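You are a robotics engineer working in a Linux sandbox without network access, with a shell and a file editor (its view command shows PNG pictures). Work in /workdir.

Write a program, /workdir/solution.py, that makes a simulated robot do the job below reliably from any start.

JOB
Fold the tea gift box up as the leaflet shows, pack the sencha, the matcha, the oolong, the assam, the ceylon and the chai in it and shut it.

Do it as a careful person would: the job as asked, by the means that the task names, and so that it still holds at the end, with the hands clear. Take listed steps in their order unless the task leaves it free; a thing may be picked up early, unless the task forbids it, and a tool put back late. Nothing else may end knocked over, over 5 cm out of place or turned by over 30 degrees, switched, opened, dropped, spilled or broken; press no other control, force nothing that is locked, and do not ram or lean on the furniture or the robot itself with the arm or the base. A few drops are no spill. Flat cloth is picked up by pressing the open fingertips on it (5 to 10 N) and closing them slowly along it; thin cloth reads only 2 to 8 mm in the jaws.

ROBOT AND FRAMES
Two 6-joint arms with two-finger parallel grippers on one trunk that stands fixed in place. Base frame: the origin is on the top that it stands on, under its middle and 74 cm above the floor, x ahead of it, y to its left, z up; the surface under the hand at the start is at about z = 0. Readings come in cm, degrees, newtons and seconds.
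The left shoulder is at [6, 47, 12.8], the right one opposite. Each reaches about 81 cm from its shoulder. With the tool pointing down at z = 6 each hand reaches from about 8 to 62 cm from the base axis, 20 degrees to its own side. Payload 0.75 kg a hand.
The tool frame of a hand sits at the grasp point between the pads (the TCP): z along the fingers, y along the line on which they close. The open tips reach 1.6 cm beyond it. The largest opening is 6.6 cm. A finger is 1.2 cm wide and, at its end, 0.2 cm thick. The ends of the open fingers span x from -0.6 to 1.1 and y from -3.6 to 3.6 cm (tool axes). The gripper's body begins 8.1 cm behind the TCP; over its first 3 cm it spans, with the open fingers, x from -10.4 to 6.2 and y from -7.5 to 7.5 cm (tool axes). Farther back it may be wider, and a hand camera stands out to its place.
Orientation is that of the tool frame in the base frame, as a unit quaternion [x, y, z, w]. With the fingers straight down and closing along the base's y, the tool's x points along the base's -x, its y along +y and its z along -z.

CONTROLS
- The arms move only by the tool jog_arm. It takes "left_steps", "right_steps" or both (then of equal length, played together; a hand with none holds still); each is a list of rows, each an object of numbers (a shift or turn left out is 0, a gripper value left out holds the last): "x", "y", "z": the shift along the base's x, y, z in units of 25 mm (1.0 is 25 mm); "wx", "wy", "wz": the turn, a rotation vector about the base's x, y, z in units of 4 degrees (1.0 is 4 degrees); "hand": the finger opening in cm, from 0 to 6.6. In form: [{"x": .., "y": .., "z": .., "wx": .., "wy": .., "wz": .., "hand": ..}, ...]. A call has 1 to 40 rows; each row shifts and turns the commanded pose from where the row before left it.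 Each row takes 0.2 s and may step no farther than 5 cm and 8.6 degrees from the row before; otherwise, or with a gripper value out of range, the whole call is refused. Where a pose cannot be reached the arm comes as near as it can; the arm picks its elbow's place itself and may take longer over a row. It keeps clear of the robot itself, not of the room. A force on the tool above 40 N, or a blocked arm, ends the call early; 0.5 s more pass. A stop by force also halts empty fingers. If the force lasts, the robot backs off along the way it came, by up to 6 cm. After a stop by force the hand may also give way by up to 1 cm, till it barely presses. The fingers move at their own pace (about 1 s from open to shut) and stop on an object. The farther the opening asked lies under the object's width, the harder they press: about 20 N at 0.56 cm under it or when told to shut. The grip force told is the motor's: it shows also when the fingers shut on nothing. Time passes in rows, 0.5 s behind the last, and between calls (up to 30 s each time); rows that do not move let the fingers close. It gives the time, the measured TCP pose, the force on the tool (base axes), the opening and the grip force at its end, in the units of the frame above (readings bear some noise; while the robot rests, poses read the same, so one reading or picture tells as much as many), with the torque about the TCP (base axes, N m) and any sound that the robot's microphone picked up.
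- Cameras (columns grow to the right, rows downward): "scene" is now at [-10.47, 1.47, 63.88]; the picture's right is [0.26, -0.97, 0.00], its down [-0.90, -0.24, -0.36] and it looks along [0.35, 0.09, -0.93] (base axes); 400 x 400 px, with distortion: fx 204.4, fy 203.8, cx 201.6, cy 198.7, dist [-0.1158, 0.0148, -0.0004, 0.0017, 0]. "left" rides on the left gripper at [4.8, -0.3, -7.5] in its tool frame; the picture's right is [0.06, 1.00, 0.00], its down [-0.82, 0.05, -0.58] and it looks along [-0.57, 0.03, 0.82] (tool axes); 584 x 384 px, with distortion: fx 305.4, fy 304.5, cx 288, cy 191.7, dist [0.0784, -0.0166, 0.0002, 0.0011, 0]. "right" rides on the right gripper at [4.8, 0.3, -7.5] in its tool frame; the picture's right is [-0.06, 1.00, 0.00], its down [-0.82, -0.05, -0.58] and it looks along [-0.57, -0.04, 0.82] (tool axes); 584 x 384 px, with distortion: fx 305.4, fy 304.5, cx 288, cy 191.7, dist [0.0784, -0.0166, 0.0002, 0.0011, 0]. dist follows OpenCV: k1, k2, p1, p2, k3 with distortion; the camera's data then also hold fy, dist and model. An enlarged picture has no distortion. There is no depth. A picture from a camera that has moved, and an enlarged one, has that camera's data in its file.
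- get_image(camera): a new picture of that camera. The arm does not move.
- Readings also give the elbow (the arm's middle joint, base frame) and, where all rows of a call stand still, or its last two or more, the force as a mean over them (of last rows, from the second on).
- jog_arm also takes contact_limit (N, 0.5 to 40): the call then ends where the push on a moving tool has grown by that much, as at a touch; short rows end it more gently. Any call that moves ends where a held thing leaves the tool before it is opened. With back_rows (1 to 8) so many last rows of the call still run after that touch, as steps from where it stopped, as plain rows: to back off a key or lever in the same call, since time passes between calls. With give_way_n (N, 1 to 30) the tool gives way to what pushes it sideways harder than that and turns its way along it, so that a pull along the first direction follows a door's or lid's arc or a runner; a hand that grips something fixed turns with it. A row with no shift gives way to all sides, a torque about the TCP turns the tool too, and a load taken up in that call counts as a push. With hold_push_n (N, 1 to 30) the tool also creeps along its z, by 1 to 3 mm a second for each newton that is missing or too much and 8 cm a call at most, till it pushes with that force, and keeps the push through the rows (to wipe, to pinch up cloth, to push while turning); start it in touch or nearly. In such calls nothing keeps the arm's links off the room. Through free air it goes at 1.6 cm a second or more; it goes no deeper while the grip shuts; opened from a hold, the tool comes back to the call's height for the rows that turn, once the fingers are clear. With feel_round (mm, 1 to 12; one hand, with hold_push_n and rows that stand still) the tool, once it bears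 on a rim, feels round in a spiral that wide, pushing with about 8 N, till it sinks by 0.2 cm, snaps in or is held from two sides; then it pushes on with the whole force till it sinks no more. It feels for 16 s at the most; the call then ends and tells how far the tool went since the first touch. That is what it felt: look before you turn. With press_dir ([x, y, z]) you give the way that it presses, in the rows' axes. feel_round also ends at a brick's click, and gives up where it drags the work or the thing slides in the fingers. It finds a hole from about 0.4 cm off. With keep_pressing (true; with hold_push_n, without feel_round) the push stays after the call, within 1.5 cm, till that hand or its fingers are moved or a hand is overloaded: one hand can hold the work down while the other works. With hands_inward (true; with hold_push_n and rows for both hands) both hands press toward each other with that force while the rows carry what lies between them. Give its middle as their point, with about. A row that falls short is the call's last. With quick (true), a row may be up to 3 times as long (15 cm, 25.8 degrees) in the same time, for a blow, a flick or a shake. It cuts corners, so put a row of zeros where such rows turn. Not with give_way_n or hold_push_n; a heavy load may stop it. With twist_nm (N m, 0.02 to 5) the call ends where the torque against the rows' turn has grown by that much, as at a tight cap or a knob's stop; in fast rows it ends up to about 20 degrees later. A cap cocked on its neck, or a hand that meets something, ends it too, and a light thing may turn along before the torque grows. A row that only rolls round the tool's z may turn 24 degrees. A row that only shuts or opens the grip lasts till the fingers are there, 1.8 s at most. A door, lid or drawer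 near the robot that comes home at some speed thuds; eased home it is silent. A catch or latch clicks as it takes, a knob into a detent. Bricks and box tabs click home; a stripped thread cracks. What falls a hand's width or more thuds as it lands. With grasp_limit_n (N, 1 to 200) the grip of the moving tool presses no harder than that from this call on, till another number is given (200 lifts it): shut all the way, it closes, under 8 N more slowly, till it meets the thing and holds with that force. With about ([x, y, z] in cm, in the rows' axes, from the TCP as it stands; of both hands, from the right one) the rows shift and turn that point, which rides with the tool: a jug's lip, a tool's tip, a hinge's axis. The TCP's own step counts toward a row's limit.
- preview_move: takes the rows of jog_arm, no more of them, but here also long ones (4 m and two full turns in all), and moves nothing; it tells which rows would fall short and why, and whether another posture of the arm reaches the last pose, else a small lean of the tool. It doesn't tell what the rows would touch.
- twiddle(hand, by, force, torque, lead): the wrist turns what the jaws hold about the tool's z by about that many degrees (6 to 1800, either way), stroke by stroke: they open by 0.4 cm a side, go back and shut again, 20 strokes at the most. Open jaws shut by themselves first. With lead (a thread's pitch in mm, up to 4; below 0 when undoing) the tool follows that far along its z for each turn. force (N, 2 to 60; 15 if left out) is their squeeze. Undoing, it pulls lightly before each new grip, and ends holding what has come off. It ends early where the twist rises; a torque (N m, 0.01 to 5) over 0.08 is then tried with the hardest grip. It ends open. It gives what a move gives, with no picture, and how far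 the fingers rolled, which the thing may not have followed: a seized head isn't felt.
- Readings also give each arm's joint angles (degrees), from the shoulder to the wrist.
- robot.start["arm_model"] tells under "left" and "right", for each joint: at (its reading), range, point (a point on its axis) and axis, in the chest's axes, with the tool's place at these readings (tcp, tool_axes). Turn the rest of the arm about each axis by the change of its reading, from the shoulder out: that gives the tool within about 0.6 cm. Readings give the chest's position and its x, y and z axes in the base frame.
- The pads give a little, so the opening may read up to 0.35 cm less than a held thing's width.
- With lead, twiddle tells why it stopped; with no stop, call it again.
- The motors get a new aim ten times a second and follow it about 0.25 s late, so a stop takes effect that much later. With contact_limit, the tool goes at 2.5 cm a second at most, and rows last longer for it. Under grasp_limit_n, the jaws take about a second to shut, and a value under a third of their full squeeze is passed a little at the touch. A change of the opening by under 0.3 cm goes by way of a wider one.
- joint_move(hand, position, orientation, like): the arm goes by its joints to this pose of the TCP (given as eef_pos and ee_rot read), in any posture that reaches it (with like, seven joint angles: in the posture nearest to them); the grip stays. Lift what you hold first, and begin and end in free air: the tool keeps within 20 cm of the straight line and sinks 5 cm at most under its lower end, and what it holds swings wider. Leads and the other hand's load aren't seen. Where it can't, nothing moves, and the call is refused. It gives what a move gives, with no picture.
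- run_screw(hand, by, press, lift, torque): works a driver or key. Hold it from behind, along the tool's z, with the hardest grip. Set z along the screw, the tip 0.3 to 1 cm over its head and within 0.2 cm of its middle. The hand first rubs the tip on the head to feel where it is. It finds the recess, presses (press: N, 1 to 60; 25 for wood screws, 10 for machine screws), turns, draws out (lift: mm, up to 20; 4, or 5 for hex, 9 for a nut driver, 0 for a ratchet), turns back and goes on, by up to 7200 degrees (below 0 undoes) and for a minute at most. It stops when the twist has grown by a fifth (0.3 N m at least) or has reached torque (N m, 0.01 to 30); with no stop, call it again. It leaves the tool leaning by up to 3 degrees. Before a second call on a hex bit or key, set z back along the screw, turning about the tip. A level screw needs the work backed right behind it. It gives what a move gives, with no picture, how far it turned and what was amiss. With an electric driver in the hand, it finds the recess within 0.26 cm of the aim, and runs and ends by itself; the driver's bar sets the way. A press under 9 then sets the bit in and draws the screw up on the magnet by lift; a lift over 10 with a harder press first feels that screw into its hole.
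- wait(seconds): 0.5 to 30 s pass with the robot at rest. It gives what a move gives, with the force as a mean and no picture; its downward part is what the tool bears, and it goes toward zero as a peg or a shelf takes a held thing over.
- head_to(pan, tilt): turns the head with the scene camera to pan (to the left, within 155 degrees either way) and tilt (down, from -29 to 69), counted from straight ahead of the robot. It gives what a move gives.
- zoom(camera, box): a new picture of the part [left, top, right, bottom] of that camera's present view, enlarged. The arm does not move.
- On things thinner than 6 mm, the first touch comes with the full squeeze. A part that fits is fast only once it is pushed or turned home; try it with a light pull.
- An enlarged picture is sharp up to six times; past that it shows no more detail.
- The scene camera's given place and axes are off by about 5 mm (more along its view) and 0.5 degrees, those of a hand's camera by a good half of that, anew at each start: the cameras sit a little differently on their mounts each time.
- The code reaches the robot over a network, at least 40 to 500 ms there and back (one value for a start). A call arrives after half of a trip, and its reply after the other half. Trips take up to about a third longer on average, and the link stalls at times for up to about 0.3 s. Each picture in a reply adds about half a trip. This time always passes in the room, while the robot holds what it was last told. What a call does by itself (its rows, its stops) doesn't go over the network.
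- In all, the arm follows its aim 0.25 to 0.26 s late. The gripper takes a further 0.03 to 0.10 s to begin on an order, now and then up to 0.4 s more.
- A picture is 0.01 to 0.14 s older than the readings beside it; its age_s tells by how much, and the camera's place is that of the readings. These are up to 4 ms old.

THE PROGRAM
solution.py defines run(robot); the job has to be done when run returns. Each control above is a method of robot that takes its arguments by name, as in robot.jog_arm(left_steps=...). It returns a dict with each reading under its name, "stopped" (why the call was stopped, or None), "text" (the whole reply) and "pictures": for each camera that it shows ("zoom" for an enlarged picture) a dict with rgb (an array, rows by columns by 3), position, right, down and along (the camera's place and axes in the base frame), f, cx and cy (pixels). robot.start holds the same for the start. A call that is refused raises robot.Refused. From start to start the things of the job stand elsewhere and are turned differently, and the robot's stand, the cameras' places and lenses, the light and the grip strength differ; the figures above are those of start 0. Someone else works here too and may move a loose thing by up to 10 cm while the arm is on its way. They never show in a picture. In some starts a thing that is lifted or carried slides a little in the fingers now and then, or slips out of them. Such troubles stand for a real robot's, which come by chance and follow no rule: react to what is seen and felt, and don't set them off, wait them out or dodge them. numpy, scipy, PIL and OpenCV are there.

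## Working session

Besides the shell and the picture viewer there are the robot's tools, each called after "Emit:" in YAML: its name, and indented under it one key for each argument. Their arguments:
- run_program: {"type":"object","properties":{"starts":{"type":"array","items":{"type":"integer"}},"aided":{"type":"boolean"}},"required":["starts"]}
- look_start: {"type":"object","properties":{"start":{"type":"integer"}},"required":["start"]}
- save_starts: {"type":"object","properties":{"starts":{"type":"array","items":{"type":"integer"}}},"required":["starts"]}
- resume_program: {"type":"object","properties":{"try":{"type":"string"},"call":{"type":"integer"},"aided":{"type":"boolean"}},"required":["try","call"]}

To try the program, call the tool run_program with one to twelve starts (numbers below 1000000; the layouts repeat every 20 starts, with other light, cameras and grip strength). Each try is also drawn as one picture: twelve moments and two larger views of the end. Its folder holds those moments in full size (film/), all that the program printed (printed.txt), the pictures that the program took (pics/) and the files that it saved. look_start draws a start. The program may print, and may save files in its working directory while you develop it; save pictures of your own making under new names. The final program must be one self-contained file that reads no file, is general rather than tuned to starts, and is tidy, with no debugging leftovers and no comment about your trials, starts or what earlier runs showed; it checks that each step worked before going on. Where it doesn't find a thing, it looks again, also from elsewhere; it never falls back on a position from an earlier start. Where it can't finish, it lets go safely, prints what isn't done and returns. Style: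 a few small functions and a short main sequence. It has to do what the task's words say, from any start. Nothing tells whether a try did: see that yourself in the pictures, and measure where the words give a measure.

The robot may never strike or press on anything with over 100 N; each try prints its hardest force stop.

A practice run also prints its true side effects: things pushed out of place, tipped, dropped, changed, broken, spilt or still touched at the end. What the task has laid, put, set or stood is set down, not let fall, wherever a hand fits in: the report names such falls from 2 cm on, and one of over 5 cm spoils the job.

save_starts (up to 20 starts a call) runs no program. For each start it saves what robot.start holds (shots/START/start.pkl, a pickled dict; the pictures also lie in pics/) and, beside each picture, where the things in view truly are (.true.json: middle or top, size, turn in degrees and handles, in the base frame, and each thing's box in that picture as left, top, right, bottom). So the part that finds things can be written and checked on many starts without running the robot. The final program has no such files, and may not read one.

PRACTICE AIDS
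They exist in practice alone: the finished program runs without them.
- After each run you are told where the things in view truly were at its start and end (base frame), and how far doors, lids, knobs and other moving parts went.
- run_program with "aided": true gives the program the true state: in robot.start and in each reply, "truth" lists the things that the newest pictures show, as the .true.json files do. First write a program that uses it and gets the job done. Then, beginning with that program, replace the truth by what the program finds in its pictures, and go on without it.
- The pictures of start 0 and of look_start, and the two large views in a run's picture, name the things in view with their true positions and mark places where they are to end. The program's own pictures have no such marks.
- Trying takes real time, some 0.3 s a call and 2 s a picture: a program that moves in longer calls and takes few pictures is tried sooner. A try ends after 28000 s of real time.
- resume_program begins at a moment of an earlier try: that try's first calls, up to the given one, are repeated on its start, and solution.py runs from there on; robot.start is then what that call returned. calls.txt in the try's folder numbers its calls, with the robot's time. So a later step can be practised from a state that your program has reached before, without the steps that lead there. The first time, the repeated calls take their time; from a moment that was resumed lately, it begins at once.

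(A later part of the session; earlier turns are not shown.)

Emit:
run_program:
  starts: [160,161,162,163,164,165,166,167,168,169,170,171]
  aided: true

```text
start 160: the program ran to its end; ended at 663 s after 289 calls; force stops 0; side effects: none; picture: runs/090_start160/film.png
truly, at the start (base frame, cm): tea gift box middle [16.6, 12.4, 0.2], turned -92.0 degrees; sencha middle [3.8, 29.4, 1.0], turned -82.0 degrees; tea gift box inside top [16.7, 12.4, 0.3], turned -92.0 degrees; matcha middle [5.5, -12.2, 1.0], turned -81.0 degrees; oolong middle [11.9, 30.7, 1.0], turned -87.0 degrees; assam middle [12.4, -15.6, 1.0], turned -68.0 degrees; ceylon middle [22.6, 30.3, 1.0], turned -87.0 degrees; chai middle [21.3, -9.7, 1.0], turned -67.0 degrees; orange t-shirt middle [41.0, 52.3, 2.2], its own corners (two of the hem, then the upper outer ends) [[38.7, 57.3, 0.3], [41.6, 51.9, 0.2], [34.8, 49.1, 0.1], [52.5, 56.7, 0.2]], the middle of its top edge [44.5, 47.8, 0.2], 22% lying open; tea gift box left lid wing middle [34.4, 21.2, 0.2], turned to 0.0 degrees (shut 90.0, open 0.0); tea gift box left back ear middle [25.7, 22.5, 0.2], turned to 0.0 degrees (shut 90.0, open 0.0); tea gift box left side middle [16.9, 22.8, 0.2], turned to -0.0 degrees (shut 90.0, open 0.0); box leaflet middle [52.7, 11.2, 13.4], turned -92.0 degrees; tea gift box lid middle [33.9, 11.8, 0.2], turned to 0.0 degrees (shut 90.0, open 0.0); tea gift box lid flap middle [41.8, 11.6, 0.2], turned to -0.1 degrees (shut 90.0, open 0.0); tea gift box back wall middle [25.5, 12.1, 0.2], turned to 0.0 degrees (shut 90.0, open 0.0)
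truly, at the end (base frame, cm): tea gift box middle [14.2, 10.3, 0.2], turned -96.0 degrees; tea gift box inside top [14.4, 10.3, 0.3], turned -96.0 degrees; tea gift box left side middle [15.2, 18.4, 2.4], turned to 89.7 degrees (shut 90.0, open 0.0); tea gift box left lid wing middle [15.6, 17.7, 2.7], turned to 96.3 degrees (shut 90.0, open 0.0); orange t-shirt middle [41.0, 52.3, 2.2], its own corners (two of the hem, then the upper outer ends) [[38.7, 57.3, 0.3], [41.6, 51.9, 0.2], [34.8, 49.1, 0.1], [52.5, 56.7, 0.2]], the middle of its top edge [44.5, 47.8, 0.2], 22% lying open; tea gift box back wall middle [21.0, 9.6, 2.4], turned to 87.4 degrees (shut 90.0, open 0.0); tea gift box lid middle [14.9, 10.2, 4.4], turned to 95.2 degrees (shut 90.0, open 0.0); tea gift box wall top middle [7.9, 11.0, 4.7], turned to 86.7 degrees (shut 90.0, open 0.0); tea gift box lid flap middle [8.8, 10.9, 2.3], turned to 84.4 degrees (shut 90.0, open 0.0); tea gift box inner wall middle [8.3, 11.0, 2.5], turned to 92.4 degrees (shut 90.0, open 0.0); tea gift box front wall middle [7.6, 11.1, 2.4], turned to 89.4 degrees (shut 90.0, open 0.0); tea gift box right back ear middle [19.9, 4.0, 2.4], turned to 89.4 degrees (shut 90.0, open 0.0); tea gift box right side middle [13.3, 2.2, 2.4], turned to 89.7 degrees (shut 90.0, open 0.0); tea gift box right lid wing middle [13.9, 2.8, 2.7], turned to 96.4 degrees (shut 90.0, open 0.0); box leaflet middle [52.1, 12.6, 13.3], turned -94.0 degrees; teal shorts middle [16.4, 70.5, 1.8], its own corners (two of the hem, then the upper outer ends) [[10.8, 71.4, 0.1], [20.5, 72.1, 0.1], [27.8, 71.3, 0.2], [20.8, 67.9, 0.1]], the middle of its top edge [28.2, 65.2, 0.6], 41% lying open
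truly, parts that move: tea gift box left lid wing turns from 90 (shut) to 0 (open) degrees: 0 at the start, 0 to 172 on the way, 96.3 at the end; tea gift box left back ear turns from 90 (shut) to 0 (open) degrees: 0 at the start, -41.5 to 94 on the way, 89.4 at the end; tea gift box left side turns from 90 (shut) to 0 (open) degrees: -0 at the start, -0 to 150 on the way, 89.7 at the end; tea gift box lid turns from 90 (shut) to 0 (open) degrees: 0 at the start, -0.5 to 95.2 on the way, 95.2 at the end; tea gift box lid flap turns from 90 (shut) to 0 (open) degrees: -0.1 at the start, -0.1 to 116.6 on the way, 84.4 at the end; tea gift box back wall turns from 90 (shut) to 0 (open) degrees: 0 at the start, -2.6 to 90.7 on the way, 87.4 at the end; tea gift box right side turns from 90 (shut) to 0 (open) degrees: -0 at the start, -0 to 142.3 on the way, 89.7 at the end; tea gift box right front ear turns from 90 (shut) to 0 (open) degrees: -0 at the start, -16.9 to 104 on the way, 89.6 at the end

start 161: the program ran to its end; ended at 648 s after 301 calls; force stops 0; side effects: none; picture: runs/090_start161/film.png
truly, at the start (base frame, cm): tea gift box middle [16.7, 9.0, 0.2], turned -87.0 degrees; sencha middle [6.4, 29.3, 1.0], turned -135.0 degrees; tea gift box inside top [16.9, 9.0, 0.3], turned -87.0 degrees; matcha middle [4.8, -11.7, 1.0], turned -106.0 degrees; oolong middle [15.0, 28.7, 1.0], turned -110.0 degrees; assam middle [11.3, -13.6, 1.0], turned -99.0 degrees; ceylon middle [24.8, 28.7, 1.0], turned -88.0 degrees; chai middle [21.3, -14.9, 1.0], turned -101.0 degrees; tea gift box right back ear middle [26.1, -0.9, 0.2], turned to 0.0 degrees (shut 90.0, open 0.0); tea gift box right lid wing middle [34.8, 0.6, 0.2],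 turned to 0.0 degrees (shut 90.0, open 0.0); orange t-shirt middle [41.0, 52.3, 2.2], its own corners (two of the hem, then the upper outer ends) [[38.7, 57.3, 0.3], [41.6, 51.9, 0.2], [34.8, 49.1, 0.1], [52.5, 56.7, 0.2]], the middle of its top edge [44.5, 47.8, 0.2], 22% lying open; tea gift box back wall middle [25.6, 9.5, 0.2], turned to 0.0 degrees (shut 90.0, open 0.0); tea gift box lid middle [34.0, 9.9, 0.2], turned to 0.0 degrees (shut 90.0, open 0.0); tea gift box right side middle [17.3, -1.4, 0.2], turned to -0.0 degrees (shut 90.0, open 0.0); tea gift box lid flap middle [41.9, 10.4, 0.2], turned to -0.1 degrees (shut 90.0, open 0.0); box leaflet middle [52.8, 10.9, 13.4], turned -87.0 degrees
truly, at the end (base frame, cm): tea gift box middle [13.7, 11.0, 0.2], turned -100.0 degrees; tea gift box inside top [13.8, 11.0, 0.3], turned -100.0 degrees; tea gift box left side middle [15.1, 19.0, 2.4], turned to 89.6 degrees (shut 90.0, open 0.0); tea gift box left lid wing middle [15.5, 18.3, 2.8], turned to 95.1 degrees (shut 90.0, open 0.0); tea gift box left back ear middle [20.9, 15.4, 2.4], turned to 89.4 degrees (shut 90.0, open 0.0); orange t-shirt middle [41.0, 52.3, 2.2], its own corners (two of the hem, then the upper outer ends) [[38.7, 57.3, 0.3], [41.6, 51.9, 0.2], [34.8, 49.1, 0.1], [52.5, 56.7, 0.2]], the middle of its top edge [44.5, 47.8, 0.2], 22% lying open; tea gift box lid middle [14.4, 10.9, 4.5], turned to 94.4 degrees (shut 90.0, open 0.0); tea gift box back wall middle [20.3, 9.8, 2.4], turned to 87.3 degrees (shut 90.0, open 0.0); tea gift box wall top middle [7.4, 12.1, 4.7], turned to 85.7 degrees (shut 90.0, open 0.0); tea gift box lid flap middle [8.2, 12.0, 2.5], turned to 85.2 degrees (shut 90.0, open 0.0); tea gift box inner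 wall middle [7.8, 12.1, 2.5], turned to 93.4 degrees (shut 90.0, open 0.0); tea gift box front wall middle [7.1, 12.2, 2.4], turned to 89.4 degrees (shut 90.0, open 0.0); tea gift box right back ear middle [18.9, 4.3, 2.4], turned to 89.4 degrees (shut 90.0, open 0.0); tea gift box right side middle [12.2, 3.0, 2.4], turned to 89.6 degrees (shut 90.0, open 0.0); tea gift box right lid wing middle [12.8, 3.5, 2.8], turned to 96.5 degrees (shut 90.0, open 0.0); box leaflet middle [51.5, 12.9, 13.3], turned -91.0 degrees
truly, parts that move: tea gift box right back ear turns from 90 (shut) to 0 (open) degrees: 0 at the start, -14.9 to 94.1 on the way, 89.4 at the end; tea gift box right lid wing turns from 90 (shut) to 0 (open) degrees: 0 at the start, 0 to 172 on the way, 96.5 at the end; tea gift box back wall turns from 90 (shut) to 0 (open) degrees: 0 at the start, -2.3 to 90.6 on the way, 87.3 at the end; tea gift box lid turns from 90 (shut) to 0 (open) degrees: 0 at the start, -1.4 to 94.4 on the way, 94.4 at the end; tea gift box right side turns from 90 (shut) to 0 (open) degrees: -0 at the start, -0 to 141.6 on the way, 89.6 at the end; tea gift box lid flap turns from 90 (shut) to 0 (open) degrees: -0.1 at the start, -0.1 to 120.5 on the way, 85.2 at the end; tea gift box left side turns from 90 (shut) to 0 (open) degrees: -0 at the start, -0 to 141.2 on the way, 89.6 at the end; tea gift box left front ear turns from 90 (shut) to 0 (open) degrees: -0 at the start, -14.1 to 103.6 on the way, 89.6 at the end

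start 162: the program ran to its end; ended at 607 s after 304 calls; force stops 0; side effects: none; picture: runs/090_start162/film.png
truly, at the start (base frame, cm): tea gift box middle [16.7, 5.4, 0.2], turned -91.0 degrees; sencha middle [5.3, 26.4, 1.0], turned -97.0 degrees; tea gift box inside top [16.8, 5.4, 0.3], turned -91.0 degrees; matcha middle [4.4, -10.5, 1.0], turned -111.0 degrees; oolong middle [12.0, 27.4, 1.0], turned -90.0 degrees; assam middle [10.9, -14.1, 1.0], turned -83.0 degrees; ceylon middle [23.8, 27.2, 1.0], turned -76.0 degrees; chai middle [21.9, -13.2, 1.0], turned -77.0 degrees; orange t-shirt middle [41.0, 52.3, 2.2], its own corners (two of the hem, then the upper outer ends) [[38.7, 57.3, 0.3], [41.6, 51.9, 0.2], [34.8, 49.1, 0.1], [52.5, 56.7, 0.2]], the middle of its top edge [44.5, 47.8, 0.2], 22% lying open; tea gift box left lid wing middle [34.5, 14.4, 0.2], turned to 0.0 degrees (shut 90.0, open 0.0); tea gift box left back ear middle [25.8, 15.6, 0.2], turned to 0.0 degrees (shut 90.0, open 0.0); tea gift box left side middle [16.9, 15.8, 0.2], turned to -0.0 degrees (shut 90.0, open 0.0); box leaflet middle [52.8, 4.6, 13.4], turned -91.0 degrees
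truly, at the end (base frame, cm): tea gift box middle [13.1, 9.3, 0.2], turned -97.0 degrees; tea gift box inside top [13.3, 9.3, 0.3], turned -97.0 degrees; tea gift box left side middle [14.0, 17.4, 2.4], turned to 89.7 degrees (shut 90.0, open 0.0); tea gift box left lid wing middle [14.5, 16.8, 2.6], turned to 94.2 degrees (shut 90.0, open 0.0); orange t-shirt middle [41.0, 52.3, 2.2], its own corners (two of the hem, then the upper outer ends) [[38.7, 57.3, 0.3], [41.6, 51.9, 0.2], [34.8, 49.1, 0.1], [52.5, 56.7, 0.2]], the middle of its top edge [44.5, 47.8, 0.2], 22% lying open; tea gift box back wall middle [19.8, 8.5, 2.4], turned to 88.0 degrees (shut 90.0, open 0.0); tea gift box lid middle [13.8, 9.3, 4.3], turned to 95.1 degrees (shut 90.0, open 0.0); tea gift box right back ear middle [18.7, 3.0, 2.4], turned to 89.4 degrees (shut 90.0, open 0.0); tea gift box right side middle [12.1, 1.2, 2.4], turned to 89.7 degrees (shut 90.0, open 0.0); tea gift box right lid wing middle [12.7, 1.8, 2.6], turned to 95.6 degrees (shut 90.0, open 0.0); tea gift box wall top middle [6.8, 10.1, 4.7], turned to 87.3 degrees (shut 90.0, open 0.0); tea gift box lid flap middle [7.6, 10.0, 2.2], turned to 84.7 degrees (shut 90.0, open 0.0); tea gift box inner wall middle [7.2, 10.0, 2.5], turned to 91.8 degrees (shut 90.0, open 0.0); tea gift box front wall middle [6.5, 10.1, 2.4], turned to 89.3 degrees (shut 90.0, open 0.0); teal shorts middle [16.4, 70.5, 1.8], its own corners (two of the hem, then the upper outer ends) [[10.8, 71.4, 0.1], [20.5, 72.1, 0.1], [27.8, 71.3, 0.2], [20.8, 67.9, 0.1]], the middle of its top edge [28.2, 65.2, 0.6], 41% lying open; box leaflet middle [51.3, 5.8, 13.3], turned -95.0 degrees
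truly, parts that move: tea gift box left lid wing turns from 90 (shut) to 0 (open) degrees: 0 at the start, 0 to 169 on the way, 94.2 at the end; tea gift box left back ear turns from 90 (shut) to 0 (open) degrees: 0 at the start, -40.5 to 93.9 on the way, 89.4 at the end; tea gift box left side turns from 90 (shut) to 0 (open) degrees: -0 at the start, -0 to 149.3 on the way, 89.7 at the end; tea gift box right side turns from 90 (shut) to 0 (open) degrees: -0 at the start, -0 to 142.9 on the way, 89.7 at the end; tea gift box left front ear turns from 90 (shut) to 0 (open) degrees: -0 at the start, -38.7 to 114.7 on the way, 89.6 at the end; tea gift box right front ear turns from 90 (shut) to 0 (open) degrees: -0 at the start, -18.6 to 117.2 on the way, 89.6 at the end; tea gift box right back ear turns from 90 (shut) to 0 (open) degrees: 0 at the start, -18.5 to 94.9 on the way, 89.4 at the end; tea gift box front wall turns from 90 (shut) to 0 (open) degrees: -0 at the start, -0 to 90.5 on the way, 89.3 at the end

start 163: the program ran to its end; ended at 630 s after 311 calls; force stops 1, the hardest at 51 N; side effects: none; picture: runs/090_start163/film.png
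truly, at the start (base frame, cm): tea gift box middle [16.7, 10.5, 0.2], turned -98.0 degrees; sencha middle [2.3, 25.8, 1.0], turned -123.0 degrees; tea gift box inside top [16.9, 10.5, 0.3], turned -98.0 degrees; matcha middle [7.5, -11.5, 1.0], turned -82.0 degrees; oolong middle [14.7, 29.8, 1.0], turned -76.0 degrees; assam middle [13.6, -12.5, 1.0], turned -77.0 degrees; ceylon middle [22.4, 29.1, 1.0], turned -108.0 degrees; chai middle [23.2, -11.6, 1.0], turned -100.0 degrees; tea gift box right lid wing middle [32.8, -1.2, 0.2], turned to 0.0 degrees (shut 90.0, open 0.0); tea gift box right back ear middle [24.0, -1.0, 0.2], turned to 0.0 degrees (shut 90.0, open 0.0); tea gift box lid middle [33.9, 8.1, 0.2], turned to 0.0 degrees (shut 90.0, open 0.0); tea gift box back wall middle [25.5, 9.3, 0.2], turned to 0.0 degrees (shut 90.0, open 0.0); orange t-shirt middle [41.0, 52.3, 2.2], its own corners (two of the hem, then the upper outer ends) [[38.7, 57.3, 0.3], [41.6, 51.9, 0.2], [34.8, 49.1, 0.1], [52.5, 56.7, 0.2]], the middle of its top edge [44.5, 47.8, 0.2], 22% lying open; tea gift box right side middle [15.2, 0.2, 0.2], turned to -0.0 degrees (shut 90.0, open 0.0); tea gift box lid flap middle [41.7, 6.9, 0.2], turned to -0.1 degrees (shut 90.0, open 0.0); box leaflet middle [52.5, 5.4, 13.4], turned -98.0 degrees
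truly, at the end (base frame, cm): tea gift box middle [14.0, 11.2, 0.2], turned -98.0 degrees; tea gift box inside top [14.2, 11.2, 0.3], turned -98.0 degrees; tea gift box left side middle [15.1, 19.3, 2.4], turned to 89.6 degrees (shut 90.0, open 0.0); tea gift box left lid wing middle [15.5, 18.6, 2.8], turned to 94.1 degrees (shut 90.0, open 0.0); orange t-shirt middle [41.0, 52.3, 2.2], its own corners (two of the hem, then the upper outer ends) [[38.7, 57.3, 0.3], [41.6, 51.9, 0.2], [34.8, 49.1, 0.1], [52.5, 56.7, 0.2]], the middle of its top edge [44.5, 47.8, 0.2], 22% lying open; tea gift box back wall middle [20.7, 10.2, 2.4], turned to 87.4 degrees (shut 90.0, open 0.0); tea gift box lid middle [14.7, 11.1, 4.4], turned to 94.5 degrees (shut 90.0, open 0.0); tea gift box wall top middle [7.7, 12.1, 4.7], turned to 86.6 degrees (shut 90.0, open 0.0); tea gift box lid flap middle [8.5, 12.0, 2.4], turned to 85.1 degrees (shut 90.0, open 0.0); tea gift box inner wall middle [8.1, 12.0, 2.5], turned to 92.5 degrees (shut 90.0, open 0.0); tea gift box front wall middle [7.4, 12.1, 2.4], turned to 89.4 degrees (shut 90.0, open 0.0); tea gift box right back ear middle [19.5, 4.7, 2.4], turned to 89.4 degrees (shut 90.0, open 0.0); tea gift box right side middle [12.8, 3.1, 2.4], turned to 89.6 degrees (shut 90.0, open 0.0); tea gift box right lid wing middle [13.4, 3.7, 2.8], turned to 96.7 degrees (shut 90.0, open 0.0); teal shorts middle [16.4, 70.5, 1.8], its own corners (two of the hem, then the upper outer ends) [[10.8, 71.4, 0.1], [20.5, 72.1, 0.1], [27.8, 71.3, 0.2], [20.8, 67.9, 0.1]], the middle of its top edge [28.2, 65.2, 0.6], 41% lying open; box leaflet middle [53.2, 8.0, 13.3], turned -100.0 degrees
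truly, parts that move: tea gift box right lid wing turns from 90 (shut) to 0 (open) degrees: 0 at the start, 0 to 172 on the way, 96.7 at the end; tea gift box right back ear turns from 90 (shut) to 0 (open) degrees: 0 at the start, -19.8 to 94.2 on the way, 89.4 at the end; tea gift box lid turns from 90 (shut) to 0 (open) degrees: 0 at the start, -0.7 to 94.5 on the way, 94.5 at the end; tea gift box back wall turns from 90 (shut) to 0 (open) degrees: 0 at the start, -2.2 to 90.6 on the way, 87.4 at the end; tea gift box right side turns from 90 (shut) to 0 (open) degrees: -0 at the start, -0 to 143.3 on the way, 89.6 at the end; tea gift box lid flap turns from 90 (shut) to 0 (open) degrees: -0.1 at the start, -0.1 to 118.3 on the way, 85.1 at the end; tea gift box left side turns from 90 (shut) to 0 (open) degrees: -0 at the start, -0 to 146.5 on the way, 89.6 at the end; tea gift box left front ear turns from 90 (shut) to 0 (open) degrees: -0 at the start, -27.9 to 113.9 on the way, 89.6 at the end

start 164: the program ran to its end; ended at 905 s after 384 calls; force stops 0; side effects: none; picture: runs/090_start164/film.png
truly, at the start (base frame, cm): tea gift box middle [17.0, 12.6, 0.2], turned -99.0 degrees; sencha middle [3.3, 30.6, 1.0], turned -120.0 degrees; tea gift box inside top [17.2, 12.6, 0.3], turned -99.0 degrees; matcha middle [4.3, -11.2, 1.0], turned -93.0 degrees; oolong middle [14.0, 30.2, 1.0], turned -107.0 degrees; assam middle [11.0, -11.3, 1.0], turned -81.0 degrees; ceylon middle [22.3, 29.3, 1.0], turned -107.0 degrees; chai middle [19.3, -9.5, 1.0], turned -67.0 degrees; tea gift box left back ear middle [27.4, 21.5, 0.2], turned to 0.0 degrees (shut 90.0, open 0.0); tea gift box left lid wing middle [35.9, 19.1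, 0.2], turned to 0.0 degrees (shut 90.0, open 0.0); tea gift box left side middle [18.7, 22.9, 0.2], turned to -0.0 degrees (shut 90.0, open 0.0); orange t-shirt middle [41.0, 52.3, 2.2], its own corners (two of the hem, then the upper outer ends) [[38.7, 57.3, 0.3], [41.6, 51.9, 0.2], [34.8, 49.1, 0.1], [52.5, 56.7, 0.2]], the middle of its top edge [44.5, 47.8, 0.2], 22% lying open; tea gift box left front ear middle [9.6, 24.4, 0.2], turned to -0.0 degrees (shut 90.0, open 0.0); tea gift box back wall middle [25.8, 11.2, 0.2], turned to 0.0 degrees (shut 90.0, open 0.0); tea gift box lid middle [34.1, 9.8, 0.2], turned to 0.0 degrees (shut 90.0, open 0.0); tea gift box lid flap middle [42.0, 8.6, 0.2], turned to -0.1 degrees (shut 90.0, open 0.0)
truly, at the end (base frame, cm): tea gift box middle [21.7, 9.6, 0.2], turned 177.0 degrees; sencha middle [26.5, 11.5, 1.3], turned 169.0 degrees; tea gift box inside top [21.7, 9.5, 0.3], turned 177.0 degrees; matcha middle [17.4, 12.5, 1.3], turned 176.0 degrees; oolong middle [26.1, 7.2, 1.3], turned 76.0 degrees; assam middle [17.5, 8.1, 1.3], turned -39.0 degrees; ceylon middle [21.8, 12.2, 1.3], turned 168.0 degrees; chai middle [22.2, 7.2, 1.3], turned -152.0 degrees; tea gift box lid flap middle [20.6, -13.4, 6.5], turned to 65.8 degrees (shut 90.0, open 0.0); tea gift box left lid wing middle [28.4, -7.4, 4.8], turned to 97.3 degrees (shut 90.0, open 0.0); tea gift box wall top middle [22.0, 16.0, 4.7], turned to 85.7 degrees (shut 90.0, open 0.0); tea gift box lid middle [20.9, -7.3, 3.1], turned to -0.9 degrees (shut 90.0, open 0.0); tea gift box front wall middle [22.0, 16.3, 2.4], turned to 89.4 degrees (shut 90.0, open 0.0); tea gift box inner wall middle [22.0, 15.6, 2.5], turned to 93.4 degrees (shut 90.0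, open 0.0); tea gift box right front ear middle [16.7, 16.2, 2.5], turned to 89.6 degrees (shut 90.0, open 0.0); tea gift box right lid wing middle [13.4, -6.7, 4.8], turned to 95.0 degrees (shut 90.0, open 0.0)
truly, parts that move: tea gift box left back ear turns from 90 (shut) to 0 (open) degrees: 0 at the start, -40.2 to 94.6 on the way, 93.2 at the end; tea gift box left lid wing turns from 90 (shut) to 0 (open) degrees: 0 at the start, 0 to 172 on the way, 97.3 at the end; tea gift box left side turns from 90 (shut) to 0 (open) degrees: -0 at the start, -0 to 149.7 on the way, 89.2 at the end; tea gift box left front ear turns from 90 (shut) to 0 (open) degrees: -0 at the start, -40.3 to 115.2 on the way, 89.6 at the end; tea gift box back wall turns from 90 (shut) to 0 (open) degrees: 0 at the start, -4 to 39 on the way, 16.6 at the end; tea gift box lid turns from 90 (shut) to 0 (open) degrees: 0 at the start, -0.9 to 10.3 on the way, -0.9 at the end; tea gift box lid flap turns from 90 (shut) to 0 (open) degrees: -0.1 at the start, -0.1 to 118.1 on the way, 65.8 at the end; tea gift box right side turns from 90 (shut) to 0 (open) degrees: -0 at the start, -0 to 140.9 on the way, 88.9 at the end

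start 165: the program ran to its end; ended at 628 s after 307 calls; force stops 0; side effects: none; picture: runs/090_start165/film.png
truly, at the start (base frame, cm): tea gift box middle [16.5, 7.5, 0.2], turned -92.0 degrees; sencha middle [4.4, 29.5, 1.0], turned -81.0 degrees; tea gift box inside top [16.7, 7.5, 0.3], turned -92.0 degrees; matcha middle [6.1, -16.0, 1.0], turned -83.0 degrees; oolong middle [11.8, 29.3, 1.0], turned -83.0 degrees; assam middle [13.6, -16.3, 1.0], turned -69.0 degrees; ceylon middle [22.0, 29.3, 1.0], turned -86.0 degrees; chai middle [24.0, -9.5, 1.0], turned -85.0 degrees; orange t-shirt middle [41.0, 52.3, 2.2], its own corners (two of the hem, then the upper outer ends) [[38.7, 57.3, 0.3], [41.6, 51.9, 0.2], [34.8, 49.1, 0.1], [52.5, 56.7, 0.2]], the middle of its top edge [44.5, 47.8, 0.2], 22% lying open; teal shorts middle [16.4, 70.5, 1.8], its own corners (two of the hem, then the upper outer ends) [[10.8, 71.4, 0.1], [20.5, 72.1, 0.1], [27.8, 71.3, 0.2], [20.8, 67.9, 0.1]], the middle of its top edge [28.2, 65.2, 0.6], 41% lying open; tea gift box left back ear middle [25.7, 17.5, 0.2], turned to 0.0 degrees (shut 90.0, open 0.0); tea gift box left lid wing middle [34.4, 16.2, 0.2], turned to 0.0 degrees (shut 90.0, open 0.0); tea gift box left side middle [16.9, 17.9, 0.2], turned to -0.0 degrees (shut 90.0, open 0.0)
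truly, at the end (base frame, cm): tea gift box middle [13.0, 10.5, 0.2], turned -100.0 degrees; tea gift box inside top [13.2, 10.4, 0.3], turned -100.0 degrees; tea gift box left side middle [14.4, 18.5, 2.4], turned to 89.7 degrees (shut 90.0, open 0.0); tea gift box left lid wing middle [14.8, 17.9, 2.7], turned to 94.3 degrees (shut 90.0, open 0.0); orange t-shirt middle [41.0, 52.3, 2.2], its own corners (two of the hem, then the upper outer ends) [[38.7, 57.3, 0.3], [41.6, 51.9, 0.2], [34.8, 49.1, 0.1], [52.5, 56.7, 0.2]], the middle of its top edge [44.5, 47.8, 0.2], 22% lying open; tea gift box back wall middle [19.7, 9.3, 2.4], turned to 87.4 degrees (shut 90.0, open 0.0); tea gift box lid middle [13.7, 10.3, 4.4], turned to 95.0 degrees (shut 90.0, open 0.0); tea gift box wall top middle [6.8, 11.5, 4.7], turned to 84.8 degrees (shut 90.0, open 0.0); tea gift box right back ear middle [18.3, 3.9, 2.4], turned to 89.4 degrees (shut 90.0, open 0.0); tea gift box lid flap middle [7.6, 11.4, 2.3], turned to 84.6 degrees (shut 90.0, open 0.0); tea gift box inner wall middle [7.1, 11.5, 2.5], turned to 94.3 degrees (shut 90.0, open 0.0); tea gift box front wall middle [6.4, 11.6, 2.4], turned to 89.4 degrees (shut 90.0, open 0.0); tea gift box right side middle [11.6, 2.4, 2.4], turned to 89.7 degrees (shut 90.0, open 0.0); tea gift box right lid wing middle [12.2, 3.0, 2.7], turned to 96.2 degrees (shut 90.0, open 0.0); teal shorts middle [16.4, 70.5, 1.8], its own corners (two of the hem, then the upper outer ends) [[10.8, 71.4, 0.1], [20.5, 72.1, 0.1], [27.8, 71.3, 0.2], [20.8, 67.9, 0.1]], the middle of its top edge [28.2, 65.2, 0.6], 41% lying open; box leaflet middle [51.6, 6.7, 13.3], turned -95.0 degrees
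truly, parts that move: tea gift box left back ear turns from 90 (shut) to 0 (open) degrees: 0 at the start, -26.6 to 94.1 on the way, 89.4 at the end; tea gift box left lid wing turns from 90 (shut) to 0 (open) degrees: 0 at the start, 0 to 169.4 on the way, 94.3 at the end; tea gift box left side turns from 90 (shut) to 0 (open) degrees: -0 at the start, -0 to 145.8 on the way, 89.7 at the end; tea gift box right side turns from 90 (shut) to 0 (open) degrees: -0 at the start, -0 to 137.9 on the way, 89.7 at the end; tea gift box right front ear turns from 90 (shut) to 0 (open) degrees: -0 at the start, -7.2 to 104.9 on the way, 89.6 at the end; tea gift box left front ear turns from 90 (shut) to 0 (open) degrees: -0 at the start, -26.5 to 115 on the way, 89.6 at the end; tea gift box right back ear turns from 90 (shut) to 0 (open) degrees: 0 at the start, -7.2 to 93.2 on the way, 89.4 at the end; tea gift box front wall turns from 90 (shut) to 0 (open) degrees: -0 at the start, -0 to 90.5 on the way, 89.4 at the end

start 166: the program ran to its end; ended at 625 s after 307 calls; force stops 0; side effects: none; picture: runs/090_start166/film.png
truly, at the start (base frame, cm): tea gift box middle [16.9, 10.7, 0.2], turned -95.0 degrees; sencha middle [3.0, 26.8, 1.0], turned -63.0 degrees; tea gift box inside top [17.1, 10.7, 0.3], turned -95.0 degrees; matcha middle [3.5, -14.9, 1.0], turned -103.0 degrees; oolong middle [11.7, 28.1, 1.0], turned -81.0 degrees; assam middle [12.5, -12.1, 1.0], turned -74.0 degrees; ceylon middle [19.5, 28.7, 1.0], turned -100.0 degrees; chai middle [23.7, -11.3, 1.0], turned -108.0 degrees; orange t-shirt middle [41.0, 52.3, 2.2], its own corners (two of the hem, then the upper outer ends) [[38.7, 57.3, 0.3], [41.6, 51.9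, 0.2], [34.8, 49.1, 0.1], [52.5, 56.7, 0.2]], the middle of its top edge [44.5, 47.8, 0.2], 22% lying open; teal shorts middle [16.4, 70.5, 1.8], its own corners (two of the hem, then the upper outer ends) [[10.8, 71.4, 0.1], [20.5, 72.1, 0.1], [27.8, 71.3, 0.2], [20.8, 67.9, 0.1]], the middle of its top edge [28.2, 65.2, 0.6], 41% lying open; tea gift box left back ear middle [26.7, 20.3, 0.2], turned to 0.0 degrees (shut 90.0, open 0.0); tea gift box left lid wing middle [35.3, 18.5, 0.2], turned to 0.0 degrees (shut 90.0, open 0.0); tea gift box left side middle [17.8, 21.1, 0.2], turned to -0.0 degrees (shut 90.0, open 0.0); tea gift box left front ear middle [8.7, 21.9, 0.2], turned to -0.0 degrees (shut 90.0, open 0.0)
truly, at the end (base frame, cm): tea gift box middle [14.4, 9.9, 0.2], turned -96.0 degrees; tea gift box inside top [14.6, 9.9, 0.3], turned -96.0 degrees; tea gift box left side middle [15.2, 18.0, 2.4], turned to 89.5 degrees (shut 90.0, open 0.0); tea gift box left lid wing middle [15.7, 17.4, 2.7], turned to 91.7 degrees (shut 90.0, open 0.0); tea gift box left back ear middle [21.3, 14.8, 2.4], turned to 89.4 degrees (shut 90.0, open 0.0); orange t-shirt middle [41.0, 52.3, 2.2], its own corners (two of the hem, then the upper outer ends) [[38.7, 57.3, 0.3], [41.6, 51.9, 0.2], [34.8, 49.1, 0.1], [52.5, 56.7, 0.2]], the middle of its top edge [44.5, 47.8, 0.2], 22% lying open; tea gift box back wall middle [21.1, 9.2, 2.4], turned to 87.4 degrees (shut 90.0, open 0.0); tea gift box lid middle [15.1, 9.8, 4.4], turned to 94.7 degrees (shut 90.0, open 0.0); tea gift box right back ear middle [20.2, 3.6, 2.4], turned to 89.6 degrees (shut 90.0, open 0.0); tea gift box wall top middle [8.1, 10.5, 4.7], turned to 86.5 degrees (shut 90.0, open 0.0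); tea gift box right side middle [13.6, 1.7, 2.4], turned to 89.5 degrees (shut 90.0, open 0.0); tea gift box right lid wing middle [14.1, 2.3, 2.7], turned to 95.9 degrees (shut 90.0, open 0.0); tea gift box lid flap middle [8.9, 10.4, 2.4], turned to 84.9 degrees (shut 90.0, open 0.0); tea gift box inner wall middle [8.5, 10.5, 2.5], turned to 92.5 degrees (shut 90.0, open 0.0); tea gift box front wall middle [7.8, 10.5, 2.4], turned to 89.3 degrees (shut 90.0, open 0.0); box leaflet middle [53.3, 9.1, 13.3], turned -96.0 degrees
truly, parts that move: tea gift box left back ear turns from 90 (shut) to 0 (open) degrees: 0 at the start, -27.9 to 92.9 on the way, 89.4 at the end; tea gift box left lid wing turns from 90 (shut) to 0 (open) degrees: 0 at the start, 0 to 164.8 on the way, 91.7 at the end; tea gift box left side turns from 90 (shut) to 0 (open) degrees: -0 at the start, -0 to 146.6 on the way, 89.5 at the end; tea gift box left front ear turns from 90 (shut) to 0 (open) degrees: -0 at the start, -27.9 to 114.7 on the way, 89.6 at the end; tea gift box right side turns from 90 (shut) to 0 (open) degrees: -0 at the start, -0 to 143.4 on the way, 89.5 at the end; tea gift box right front ear turns from 90 (shut) to 0 (open) degrees: -0 at the start, -19.9 to 117.2 on the way, 89.6 at the end; tea gift box right back ear turns from 90 (shut) to 0 (open) degrees: 0 at the start, -19.9 to 95.1 on the way, 89.6 at the end; tea gift box front wall turns from 90 (shut) to 0 (open) degrees: -0 at the start, -0 to 90.5 on the way, 89.3 at the end

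start 167: the program ran to its end; ended at 696 s after 308 calls; force stops 0; side effects: none; picture: runs/090_start167/film.png
truly, at the start (base frame, cm): tea gift box middle [16.6, 5.7, 0.2], turned -84.0 degrees; sencha middle [3.4, 27.6, 1.0], turned -98.0 degrees; tea gift box inside top [16.8, 5.7, 0.3], turned -84.0 degrees; matcha middle [5.9, -13.3, 1.0], turned -79.0 degrees; oolong middle [10.5, 30.5, 1.0], turned -99.0 degrees; assam middle [14.9, -16.3, 1.0], turned -77.0 degrees; ceylon middle [24.3, 29.9, 1.0], turned -110.0 degrees; chai middle [23.1, -14.2, 1.0], turned -89.0 degrees; orange t-shirt middle [41.0, 52.3, 2.2], its own corners (two of the hem, then the upper outer ends) [[38.7, 57.3, 0.3], [41.6, 51.9, 0.2], [34.8, 49.1, 0.1], [52.5, 56.7, 0.2]], the middle of its top edge [44.5, 47.8, 0.2], 22% lying open; tea gift box left lid wing middle [33.1, 16.9, 0.2], turned to 0.0 degrees (shut 90.0, open 0.0); box leaflet middle [52.6, 9.5, 13.4], turned -84.0 degrees; tea gift box left back ear middle [24.3, 17.0, 0.2], turned to 0.0 degrees (shut 90.0, open 0.0); tea gift box lid flap middle [41.8, 8.3, 0.2], turned to -0.1 degrees (shut 90.0, open 0.0); tea gift box lid middle [33.9, 7.5, 0.2], turned to 0.0 degrees (shut 90.0, open 0.0)
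truly, at the end (base frame, cm): tea gift box middle [13.4, 9.8, 0.2], turned -95.0 degrees; tea gift box inside top [13.6, 9.7, 0.3], turned -95.0 degrees; tea gift box left side middle [14.2, 17.9, 2.4], turned to 89.7 degrees (shut 90.0, open 0.0); tea gift box left lid wing middle [14.6, 17.3, 2.7], turned to 92.7 degrees (shut 90.0, open 0.0); tea gift box left back ear middle [20.2, 14.8, 2.4], turned to 90.8 degrees (shut 90.0, open 0.0); orange t-shirt middle [41.0, 52.3, 2.2], its own corners (two of the hem, then the upper outer ends) [[38.7, 57.3, 0.3], [41.6, 51.9, 0.2], [34.8, 49.1, 0.1], [52.5, 56.7, 0.2]], the middle of its top edge [44.5, 47.8, 0.2], 22% lying open; tea gift box back wall middle [20.2, 9.1, 2.4], turned to 87.5 degrees (shut 90.0, open 0.0); tea gift box lid middle [14.1, 9.7, 4.4], turned to 94.7 degrees (shut 90.0, open 0.0); tea gift box right back ear middle [19.2, 3.6, 2.4], turned to 90.7 degrees (shut 90.0, open 0.0); tea gift box right side middle [12.7, 1.6, 2.4], turned to 89.7 degrees (shut 90.0, open 0.0); tea gift box right lid wing middle [13.2, 2.2, 2.7], turned to 96.5 degrees (shut 90.0, open 0.0); tea gift box wall top middle [7.1, 10.4, 4.7], turned to 86.2 degrees (shut 90.0, open 0.0); tea gift box lid flap middle [7.9, 10.3, 2.4], turned to 84.9 degrees (shut 90.0, open 0.0); tea gift box inner wall middle [7.5, 10.3, 2.5], turned to 92.8 degrees (shut 90.0, open 0.0); tea gift box front wall middle [6.8, 10.4, 2.4], turned to 89.4 degrees (shut 90.0, open 0.0); box leaflet middle [51.2, 11.0, 13.3], turned -88.0 degrees
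truly, parts that move: tea gift box left lid wing turns from 90 (shut) to 0 (open) degrees: 0 at the start, 0 to 166.1 on the way, 92.7 at the end; tea gift box left back ear turns from 90 (shut) to 0 (open) degrees: 0 at the start, -27.9 to 94.2 on the way, 90.8 at the end; tea gift box lid flap turns from 90 (shut) to 0 (open) degrees: -0.1 at the start, -0.1 to 118.1 on the way, 84.9 at the end; tea gift box lid turns from 90 (shut) to 0 (open) degrees: 0 at the start, -0.6 to 94.7 on the way, 94.7 at the end; tea gift box left side turns from 90 (shut) to 0 (open) degrees: -0 at the start, -0 to 146.7 on the way, 89.7 at the end; tea gift box right side turns from 90 (shut) to 0 (open) degrees: -0 at the start, -0 to 142.1 on the way, 89.7 at the end; tea gift box left front ear turns from 90 (shut) to 0 (open) degrees: -0 at the start, -27.9 to 114.8 on the way, 89.6 at the end; tea gift box right front ear turns from 90 (shut) to 0 (open) degrees: -0 at the start, -16.6 to 104.8 on the way, 89.6 at the end

start 168: the program ran to its end; ended at 99 s after 55 calls; force stops 4, the hardest at 40 N; side effects: none; picture: runs/090_start168/film.png
truly, at the start (base frame, cm): tea gift box middle [17.1, 5.5, 0.2], turned -86.0 degrees; sencha middle [2.6, 26.2, 1.0], turned -108.0 degrees; tea gift box inside top [17.2, 5.5, 0.3], turned -86.0 degrees; matcha middle [3.7, -11.7, 1.0], turned -113.0 degrees; oolong middle [10.8, 28.7, 1.0], turned -96.0 degrees; assam middle [14.5, -12.0, 1.0], turned -71.0 degrees; ceylon middle [19.0, 29.8, 1.0], turned -54.0 degrees; chai middle [21.1, -15.9, 1.0], turned -88.0 degrees; orange t-shirt middle [41.0, 52.3, 2.2], its own corners (two of the hem, then the upper outer ends) [[38.7, 57.3, 0.3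], [41.6, 51.9, 0.2], [34.8, 49.1, 0.1], [52.5, 56.7, 0.2]], the middle of its top edge [44.5, 47.8, 0.2], 22% lying open; tea gift box left back ear middle [25.1, 16.5, 0.2], turned to 0.0 degrees (shut 90.0, open 0.0); tea gift box left lid wing middle [33.9, 16.2, 0.2], turned to 0.0 degrees (shut 90.0, open 0.0); tea gift box left side middle [16.3, 15.9, 0.2], turned to -0.0 degrees (shut 90.0, open 0.0); tea gift box left front ear middle [7.1, 15.2, 0.2], turned to -0.0 degrees (shut 90.0, open 0.0); tea gift box back wall middle [26.0, 6.2, 0.2], turned to 0.0 degrees (shut 90.0, open 0.0); tea gift box lid middle [34.3, 6.8, 0.2], turned to 0.0 degrees (shut 90.0, open 0.0); box leaflet middle [53.1, 8.2, 13.4], turned -86.0 degrees
truly, at the end (base frame, cm): tea gift box middle [17.1, 1.8, 0.2], turned -76.0 degrees; sencha middle [2.6, 26.2, 1.0], turned -108.0 degrees; tea gift box inside top [17.3, 1.8, 0.3], turned -76.0 degrees; matcha middle [3.7, -11.7, 1.0], turned -113.0 degrees; oolong middle [10.8, 28.7, 1.0], turned -96.0 degrees; assam middle [15.1, -13.7, 1.0], turned -68.0 degrees; ceylon middle [19.0, 29.8, 1.0], turned -54.0 degrees; chai middle [21.1, -15.9, 1.0], turned -88.0 degrees; tea gift box right side middle [19.7, -8.3, 0.2], turned to 1.1 degrees (shut 90.0, open 0.0); tea gift box right back ear middle [28.3, -6.1, 0.2], turned to 0.2 degrees (shut 90.0, open 0.0); tea gift box right front ear middle [10.8, -10.5, 0.2], turned to 0.5 degrees (shut 90.0, open 0.0); tea gift box left back ear middle [23.3, 13.4, 1.9], turned to 14.4 degrees (shut 90.0, open 0.0); tea gift box left lid wing middle [31.9, 15.2, 0.2], turned to -0.0 degrees (shut 90.0, open 0.0); orange t-shirt middle [41.0, 52.3, 2.2], its own corners (two of the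 hem, then the upper outer ends) [[38.7, 57.3, 0.3], [41.6, 51.9, 0.2], [34.8, 49.1, 0.1], [52.5, 56.7, 0.2]], the middle of its top edge [44.5, 47.8, 0.2], 22% lying open; tea gift box right lid wing middle [36.5, -3.0, 0.2], turned to 1.1 degrees (shut 90.0, open 0.0); tea gift box left side middle [14.7, 11.6, 1.4], turned to 31.8 degrees (shut 90.0, open 0.0)
truly, parts that move: tea gift box left back ear turns from 90 (shut) to 0 (open) degrees: 0 at the start, 0 to 35 on the way, 14.4 at the end; tea gift box left lid wing turns from 90 (shut) to 0 (open) degrees: 0 at the start, 0 to 0 on the way, -0 at the end; tea gift box left side turns from 90 (shut) to 0 (open) degrees: -0 at the start, -0 to 57.9 on the way, 31.8 at the end; tea gift box left front ear turns from 90 (shut) to 0 (open) degrees: -0 at the start, -0 to -0 on the way, -0 at the end; tea gift box back wall turns from 90 (shut) to 0 (open) degrees: 0 at the start, 0 to 0.2 on the way, -0 at the end; tea gift box lid turns from 90 (shut) to 0 (open) degrees: 0 at the start, -0.2 to 0.1 on the way, 0.1 at the end; tea gift box right side turns from 90 (shut) to 0 (open) degrees: -0 at the start, -0 to 1.2 on the way, 1.1 at the end; tea gift box right front ear turns from 90 (shut) to 0 (open) degrees: -0 at the start, -0 to 0.5 on the way, 0.5 at the end

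start 169: the program ran to its end; ended at 600 s after 289 calls; force stops 0; side effects: none; picture: runs/090_start169/film.png
truly, at the start (base frame, cm): tea gift box middle [16.4, 7.4, 0.2], turned -87.0 degrees; sencha middle [3.7, 28.0, 1.0], turned -62.0 degrees; tea gift box inside top [16.6, 7.4, 0.3], turned -87.0 degrees; matcha middle [4.8, -10.9, 1.0], turned -66.0 degrees; oolong middle [12.0, 28.9, 1.0], turned -84.0 degrees; assam middle [11.6, -16.1, 1.0], turned -84.0 degrees; ceylon middle [19.9, 25.7, 1.0], turned -79.0 degrees; chai middle [24.8, -14.8, 1.0], turned -73.0 degrees; orange t-shirt middle [41.0, 52.3, 2.2], its own corners (two of the hem, then the upper outer ends) [[38.7, 57.3, 0.3], [41.6, 51.9, 0.2], [34.8, 49.1, 0.1], [52.5, 56.7, 0.2]], the middle of its top edge [44.5, 47.8, 0.2], 22% lying open; tea gift box left lid wing middle [33.4, 17.8, 0.2], turned to 0.0 degrees (shut 90.0, open 0.0); tea gift box left back ear middle [24.6, 18.3, 0.2], turned to 0.0 degrees (shut 90.0, open 0.0); tea gift box left side middle [15.8, 17.8, 0.2], turned to -0.0 degrees (shut 90.0, open 0.0); box leaflet middle [52.5, 9.5, 13.4], turned -87.0 degrees; teal shorts middle [16.4, 70.5, 1.8], its own corners (two of the hem, then the upper outer ends) [[10.8, 71.4, 0.1], [20.5, 72.1, 0.1], [27.8, 71.3, 0.2], [20.8, 67.9, 0.1]], the middle of its top edge [28.2, 65.2, 0.6], 41% lying open
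truly, at the end (base frame, cm): tea gift box middle [13.6, 9.7, 0.2], turned -95.0 degrees; tea gift box inside top [13.8, 9.6, 0.3], turned -95.0 degrees; tea gift box left side middle [14.3, 17.8, 2.4], turned to 89.5 degrees (shut 90.0, open 0.0); tea gift box left lid wing middle [14.7, 17.1, 2.9], turned to 96.1 degrees (shut 90.0, open 0.0); orange t-shirt middle [41.0, 52.3, 2.2], its own corners (two of the hem, then the upper outer ends) [[38.7, 57.3, 0.3], [41.6, 51.9, 0.2], [34.8, 49.1, 0.1], [52.5, 56.7, 0.2]], the middle of its top edge [44.5, 47.8, 0.2], 22% lying open; tea gift box back wall middle [20.4, 9.1, 2.4], turned to 87.3 degrees (shut 90.0, open 0.0); tea gift box lid middle [14.3, 9.6, 4.5], turned to 93.7 degrees (shut 90.0, open 0.0); tea gift box wall top middle [7.3, 10.2, 4.7], turned to 85.9 degrees (shut 90.0, open 0.0); tea gift box lid flap middle [8.1, 10.1, 2.6], turned to 85.9 degrees (shut 90.0, open 0.0); tea gift box inner wall middle [7.7, 10.1, 2.5], turned to 93.2 degrees (shut 90.0, open 0.0); tea gift box right back ear middle [19.5, 3.5, 2.4], turned to 89.4 degrees (shut 90.0, open 0.0); tea gift box right side middle [13.0, 1.5, 2.4], turned to 89.5 degrees (shut 90.0, open 0.0); tea gift box right lid wing middle [13.5, 2.0, 2.9], turned to 93.3 degrees (shut 90.0, open 0.0); tea gift box front wall middle [7.0, 10.2, 2.4], turned to 89.4 degrees (shut 90.0, open 0.0); box leaflet middle [51.4, 11.0, 13.3], turned -90.0 degrees; teal shorts middle [16.4, 70.5, 1.8], its own corners (two of the hem, then the upper outer ends) [[10.8, 71.4, 0.1], [20.5, 72.1, 0.1], [27.8, 71.3, 0.2], [20.8, 67.9, 0.1]], the middle of its top edge [28.2, 65.2, 0.6], 41% lying open
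truly, parts that move: tea gift box left lid wing turns from 90 (shut) to 0 (open) degrees: 0 at the start, 0 to 172 on the way, 96.1 at the end; tea gift box left back ear turns from 90 (shut) to 0 (open) degrees: 0 at the start, -29.9 to 93.9 on the way, 89.4 at the end; tea gift box left side turns from 90 (shut) to 0 (open) degrees: -0 at the start, -0 to 147.3 on the way, 89.5 at the end; tea gift box right side turns from 90 (shut) to 0 (open) degrees: -0 at the start, -0 to 140.4 on the way, 89.5 at the end; tea gift box right front ear turns from 90 (shut) to 0 (open) degrees: -0 at the start, -12.4 to 104.4 on the way, 89.6 at the end; tea gift box left front ear turns from 90 (shut) to 0 (open) degrees: -0 at the start, -29.8 to 115.1 on the way, 89.6 at the end; tea gift box right back ear turns from 90 (shut) to 0 (open) degrees: 0 at the start, -12.4 to 94.7 on the way, 89.4 at the end; tea gift box front wall turns from 90 (shut) to 0 (open) degrees: -0 at the start, -0 to 90.5 on the way, 89.4 at the end

start 170: the program ran to its end; ended at 670 s after 296 calls; force stops 0; side effects: none; picture: runs/090_start170/film.png
truly, at the start (base frame, cm): tea gift box middle [16.5, 8.0, 0.2], turned -90.0 degrees; sencha middle [5.9, 25.7, 1.0], turned -73.0 degrees; tea gift box inside top [16.7, 8.0, 0.3], turned -90.0 degrees; matcha middle [2.5, -12.1, 1.0], turned -83.0 degrees; oolong middle [15.5, 25.8, 1.0], turned -90.0 degrees; assam middle [12.7, -16.4, 1.0], turned -68.0 degrees; ceylon middle [23.2, 29.3, 1.0], turned -72.0 degrees; chai middle [19.8, -10.7, 1.0], turned -57.0 degrees; orange t-shirt middle [41.0, 52.3, 2.2], its own corners (two of the hem, then the upper outer ends) [[38.7, 57.3, 0.3], [41.6, 51.9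, 0.2], [34.8, 49.1, 0.1], [52.5, 56.7, 0.2]], the middle of its top edge [44.5, 47.8, 0.2], 22% lying open; tea gift box left lid wing middle [34.1, 17.4, 0.2], turned to 0.0 degrees (shut 90.0, open 0.0); tea gift box left back ear middle [25.4, 18.4, 0.2], turned to 0.0 degrees (shut 90.0, open 0.0); tea gift box left side middle [16.5, 18.4, 0.2], turned to -0.0 degrees (shut 90.0, open 0.0); tea gift box lid middle [33.9, 8.0, 0.2], turned to 0.0 degrees (shut 90.0, open 0.0); box leaflet middle [52.7, 8.0, 13.4], turned -90.0 degrees; tea gift box lid flap middle [41.8, 8.0, 0.2], turned to -0.1 degrees (shut 90.0, open 0.0); tea gift box back wall middle [25.5, 8.0, 0.2], turned to 0.0 degrees (shut 90.0, open 0.0)
truly, at the end (base frame, cm): tea gift box middle [13.0, 11.0, 0.2], turned -97.0 degrees; tea gift box inside top [13.2, 11.0, 0.3], turned -97.0 degrees; tea gift box left side middle [14.0, 19.1, 2.4], turned to 89.6 degrees (shut 90.0, open 0.0); tea gift box left lid wing middle [14.3, 18.5, 2.9], turned to 95.7 degrees (shut 90.0, open 0.0); orange t-shirt middle [41.0, 52.3, 2.2], its own corners (two of the hem, then the upper outer ends) [[38.7, 57.3, 0.3], [41.6, 51.9, 0.2], [34.8, 49.1, 0.1], [52.5, 56.7, 0.2]], the middle of its top edge [44.5, 47.8, 0.2], 22% lying open; tea gift box left front ear middle [7.3, 17.0, 2.4], turned to 89.6 degrees (shut 90.0, open 0.0); tea gift box back wall middle [19.7, 10.2, 2.4], turned to 87.3 degrees (shut 90.0, open 0.0); tea gift box lid middle [13.7, 11.0, 4.5], turned to 93.8 degrees (shut 90.0, open 0.0); tea gift box wall top middle [6.7, 11.8, 4.7], turned to 85.8 degrees (shut 90.0, open 0.0); tea gift box lid flap middle [7.5, 11.7, 2.6], turned to 85.8 degrees (shut 90.0, open 0.0); tea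 gift box inner wall middle [7.1, 11.7, 2.5], turned to 93.3 degrees (shut 90.0, open 0.0); tea gift box front wall middle [6.4, 11.8, 2.4], turned to 89.4 degrees (shut 90.0, open 0.0); tea gift box right back ear middle [18.7, 4.7, 2.4], turned to 89.4 degrees (shut 90.0, open 0.0); tea gift box right side middle [12.1, 2.9, 2.4], turned to 89.6 degrees (shut 90.0, open 0.0); tea gift box right lid wing middle [12.6, 3.5, 2.9], turned to 96.8 degrees (shut 90.0, open 0.0); box leaflet middle [51.3, 9.6, 13.3], turned -94.0 degrees
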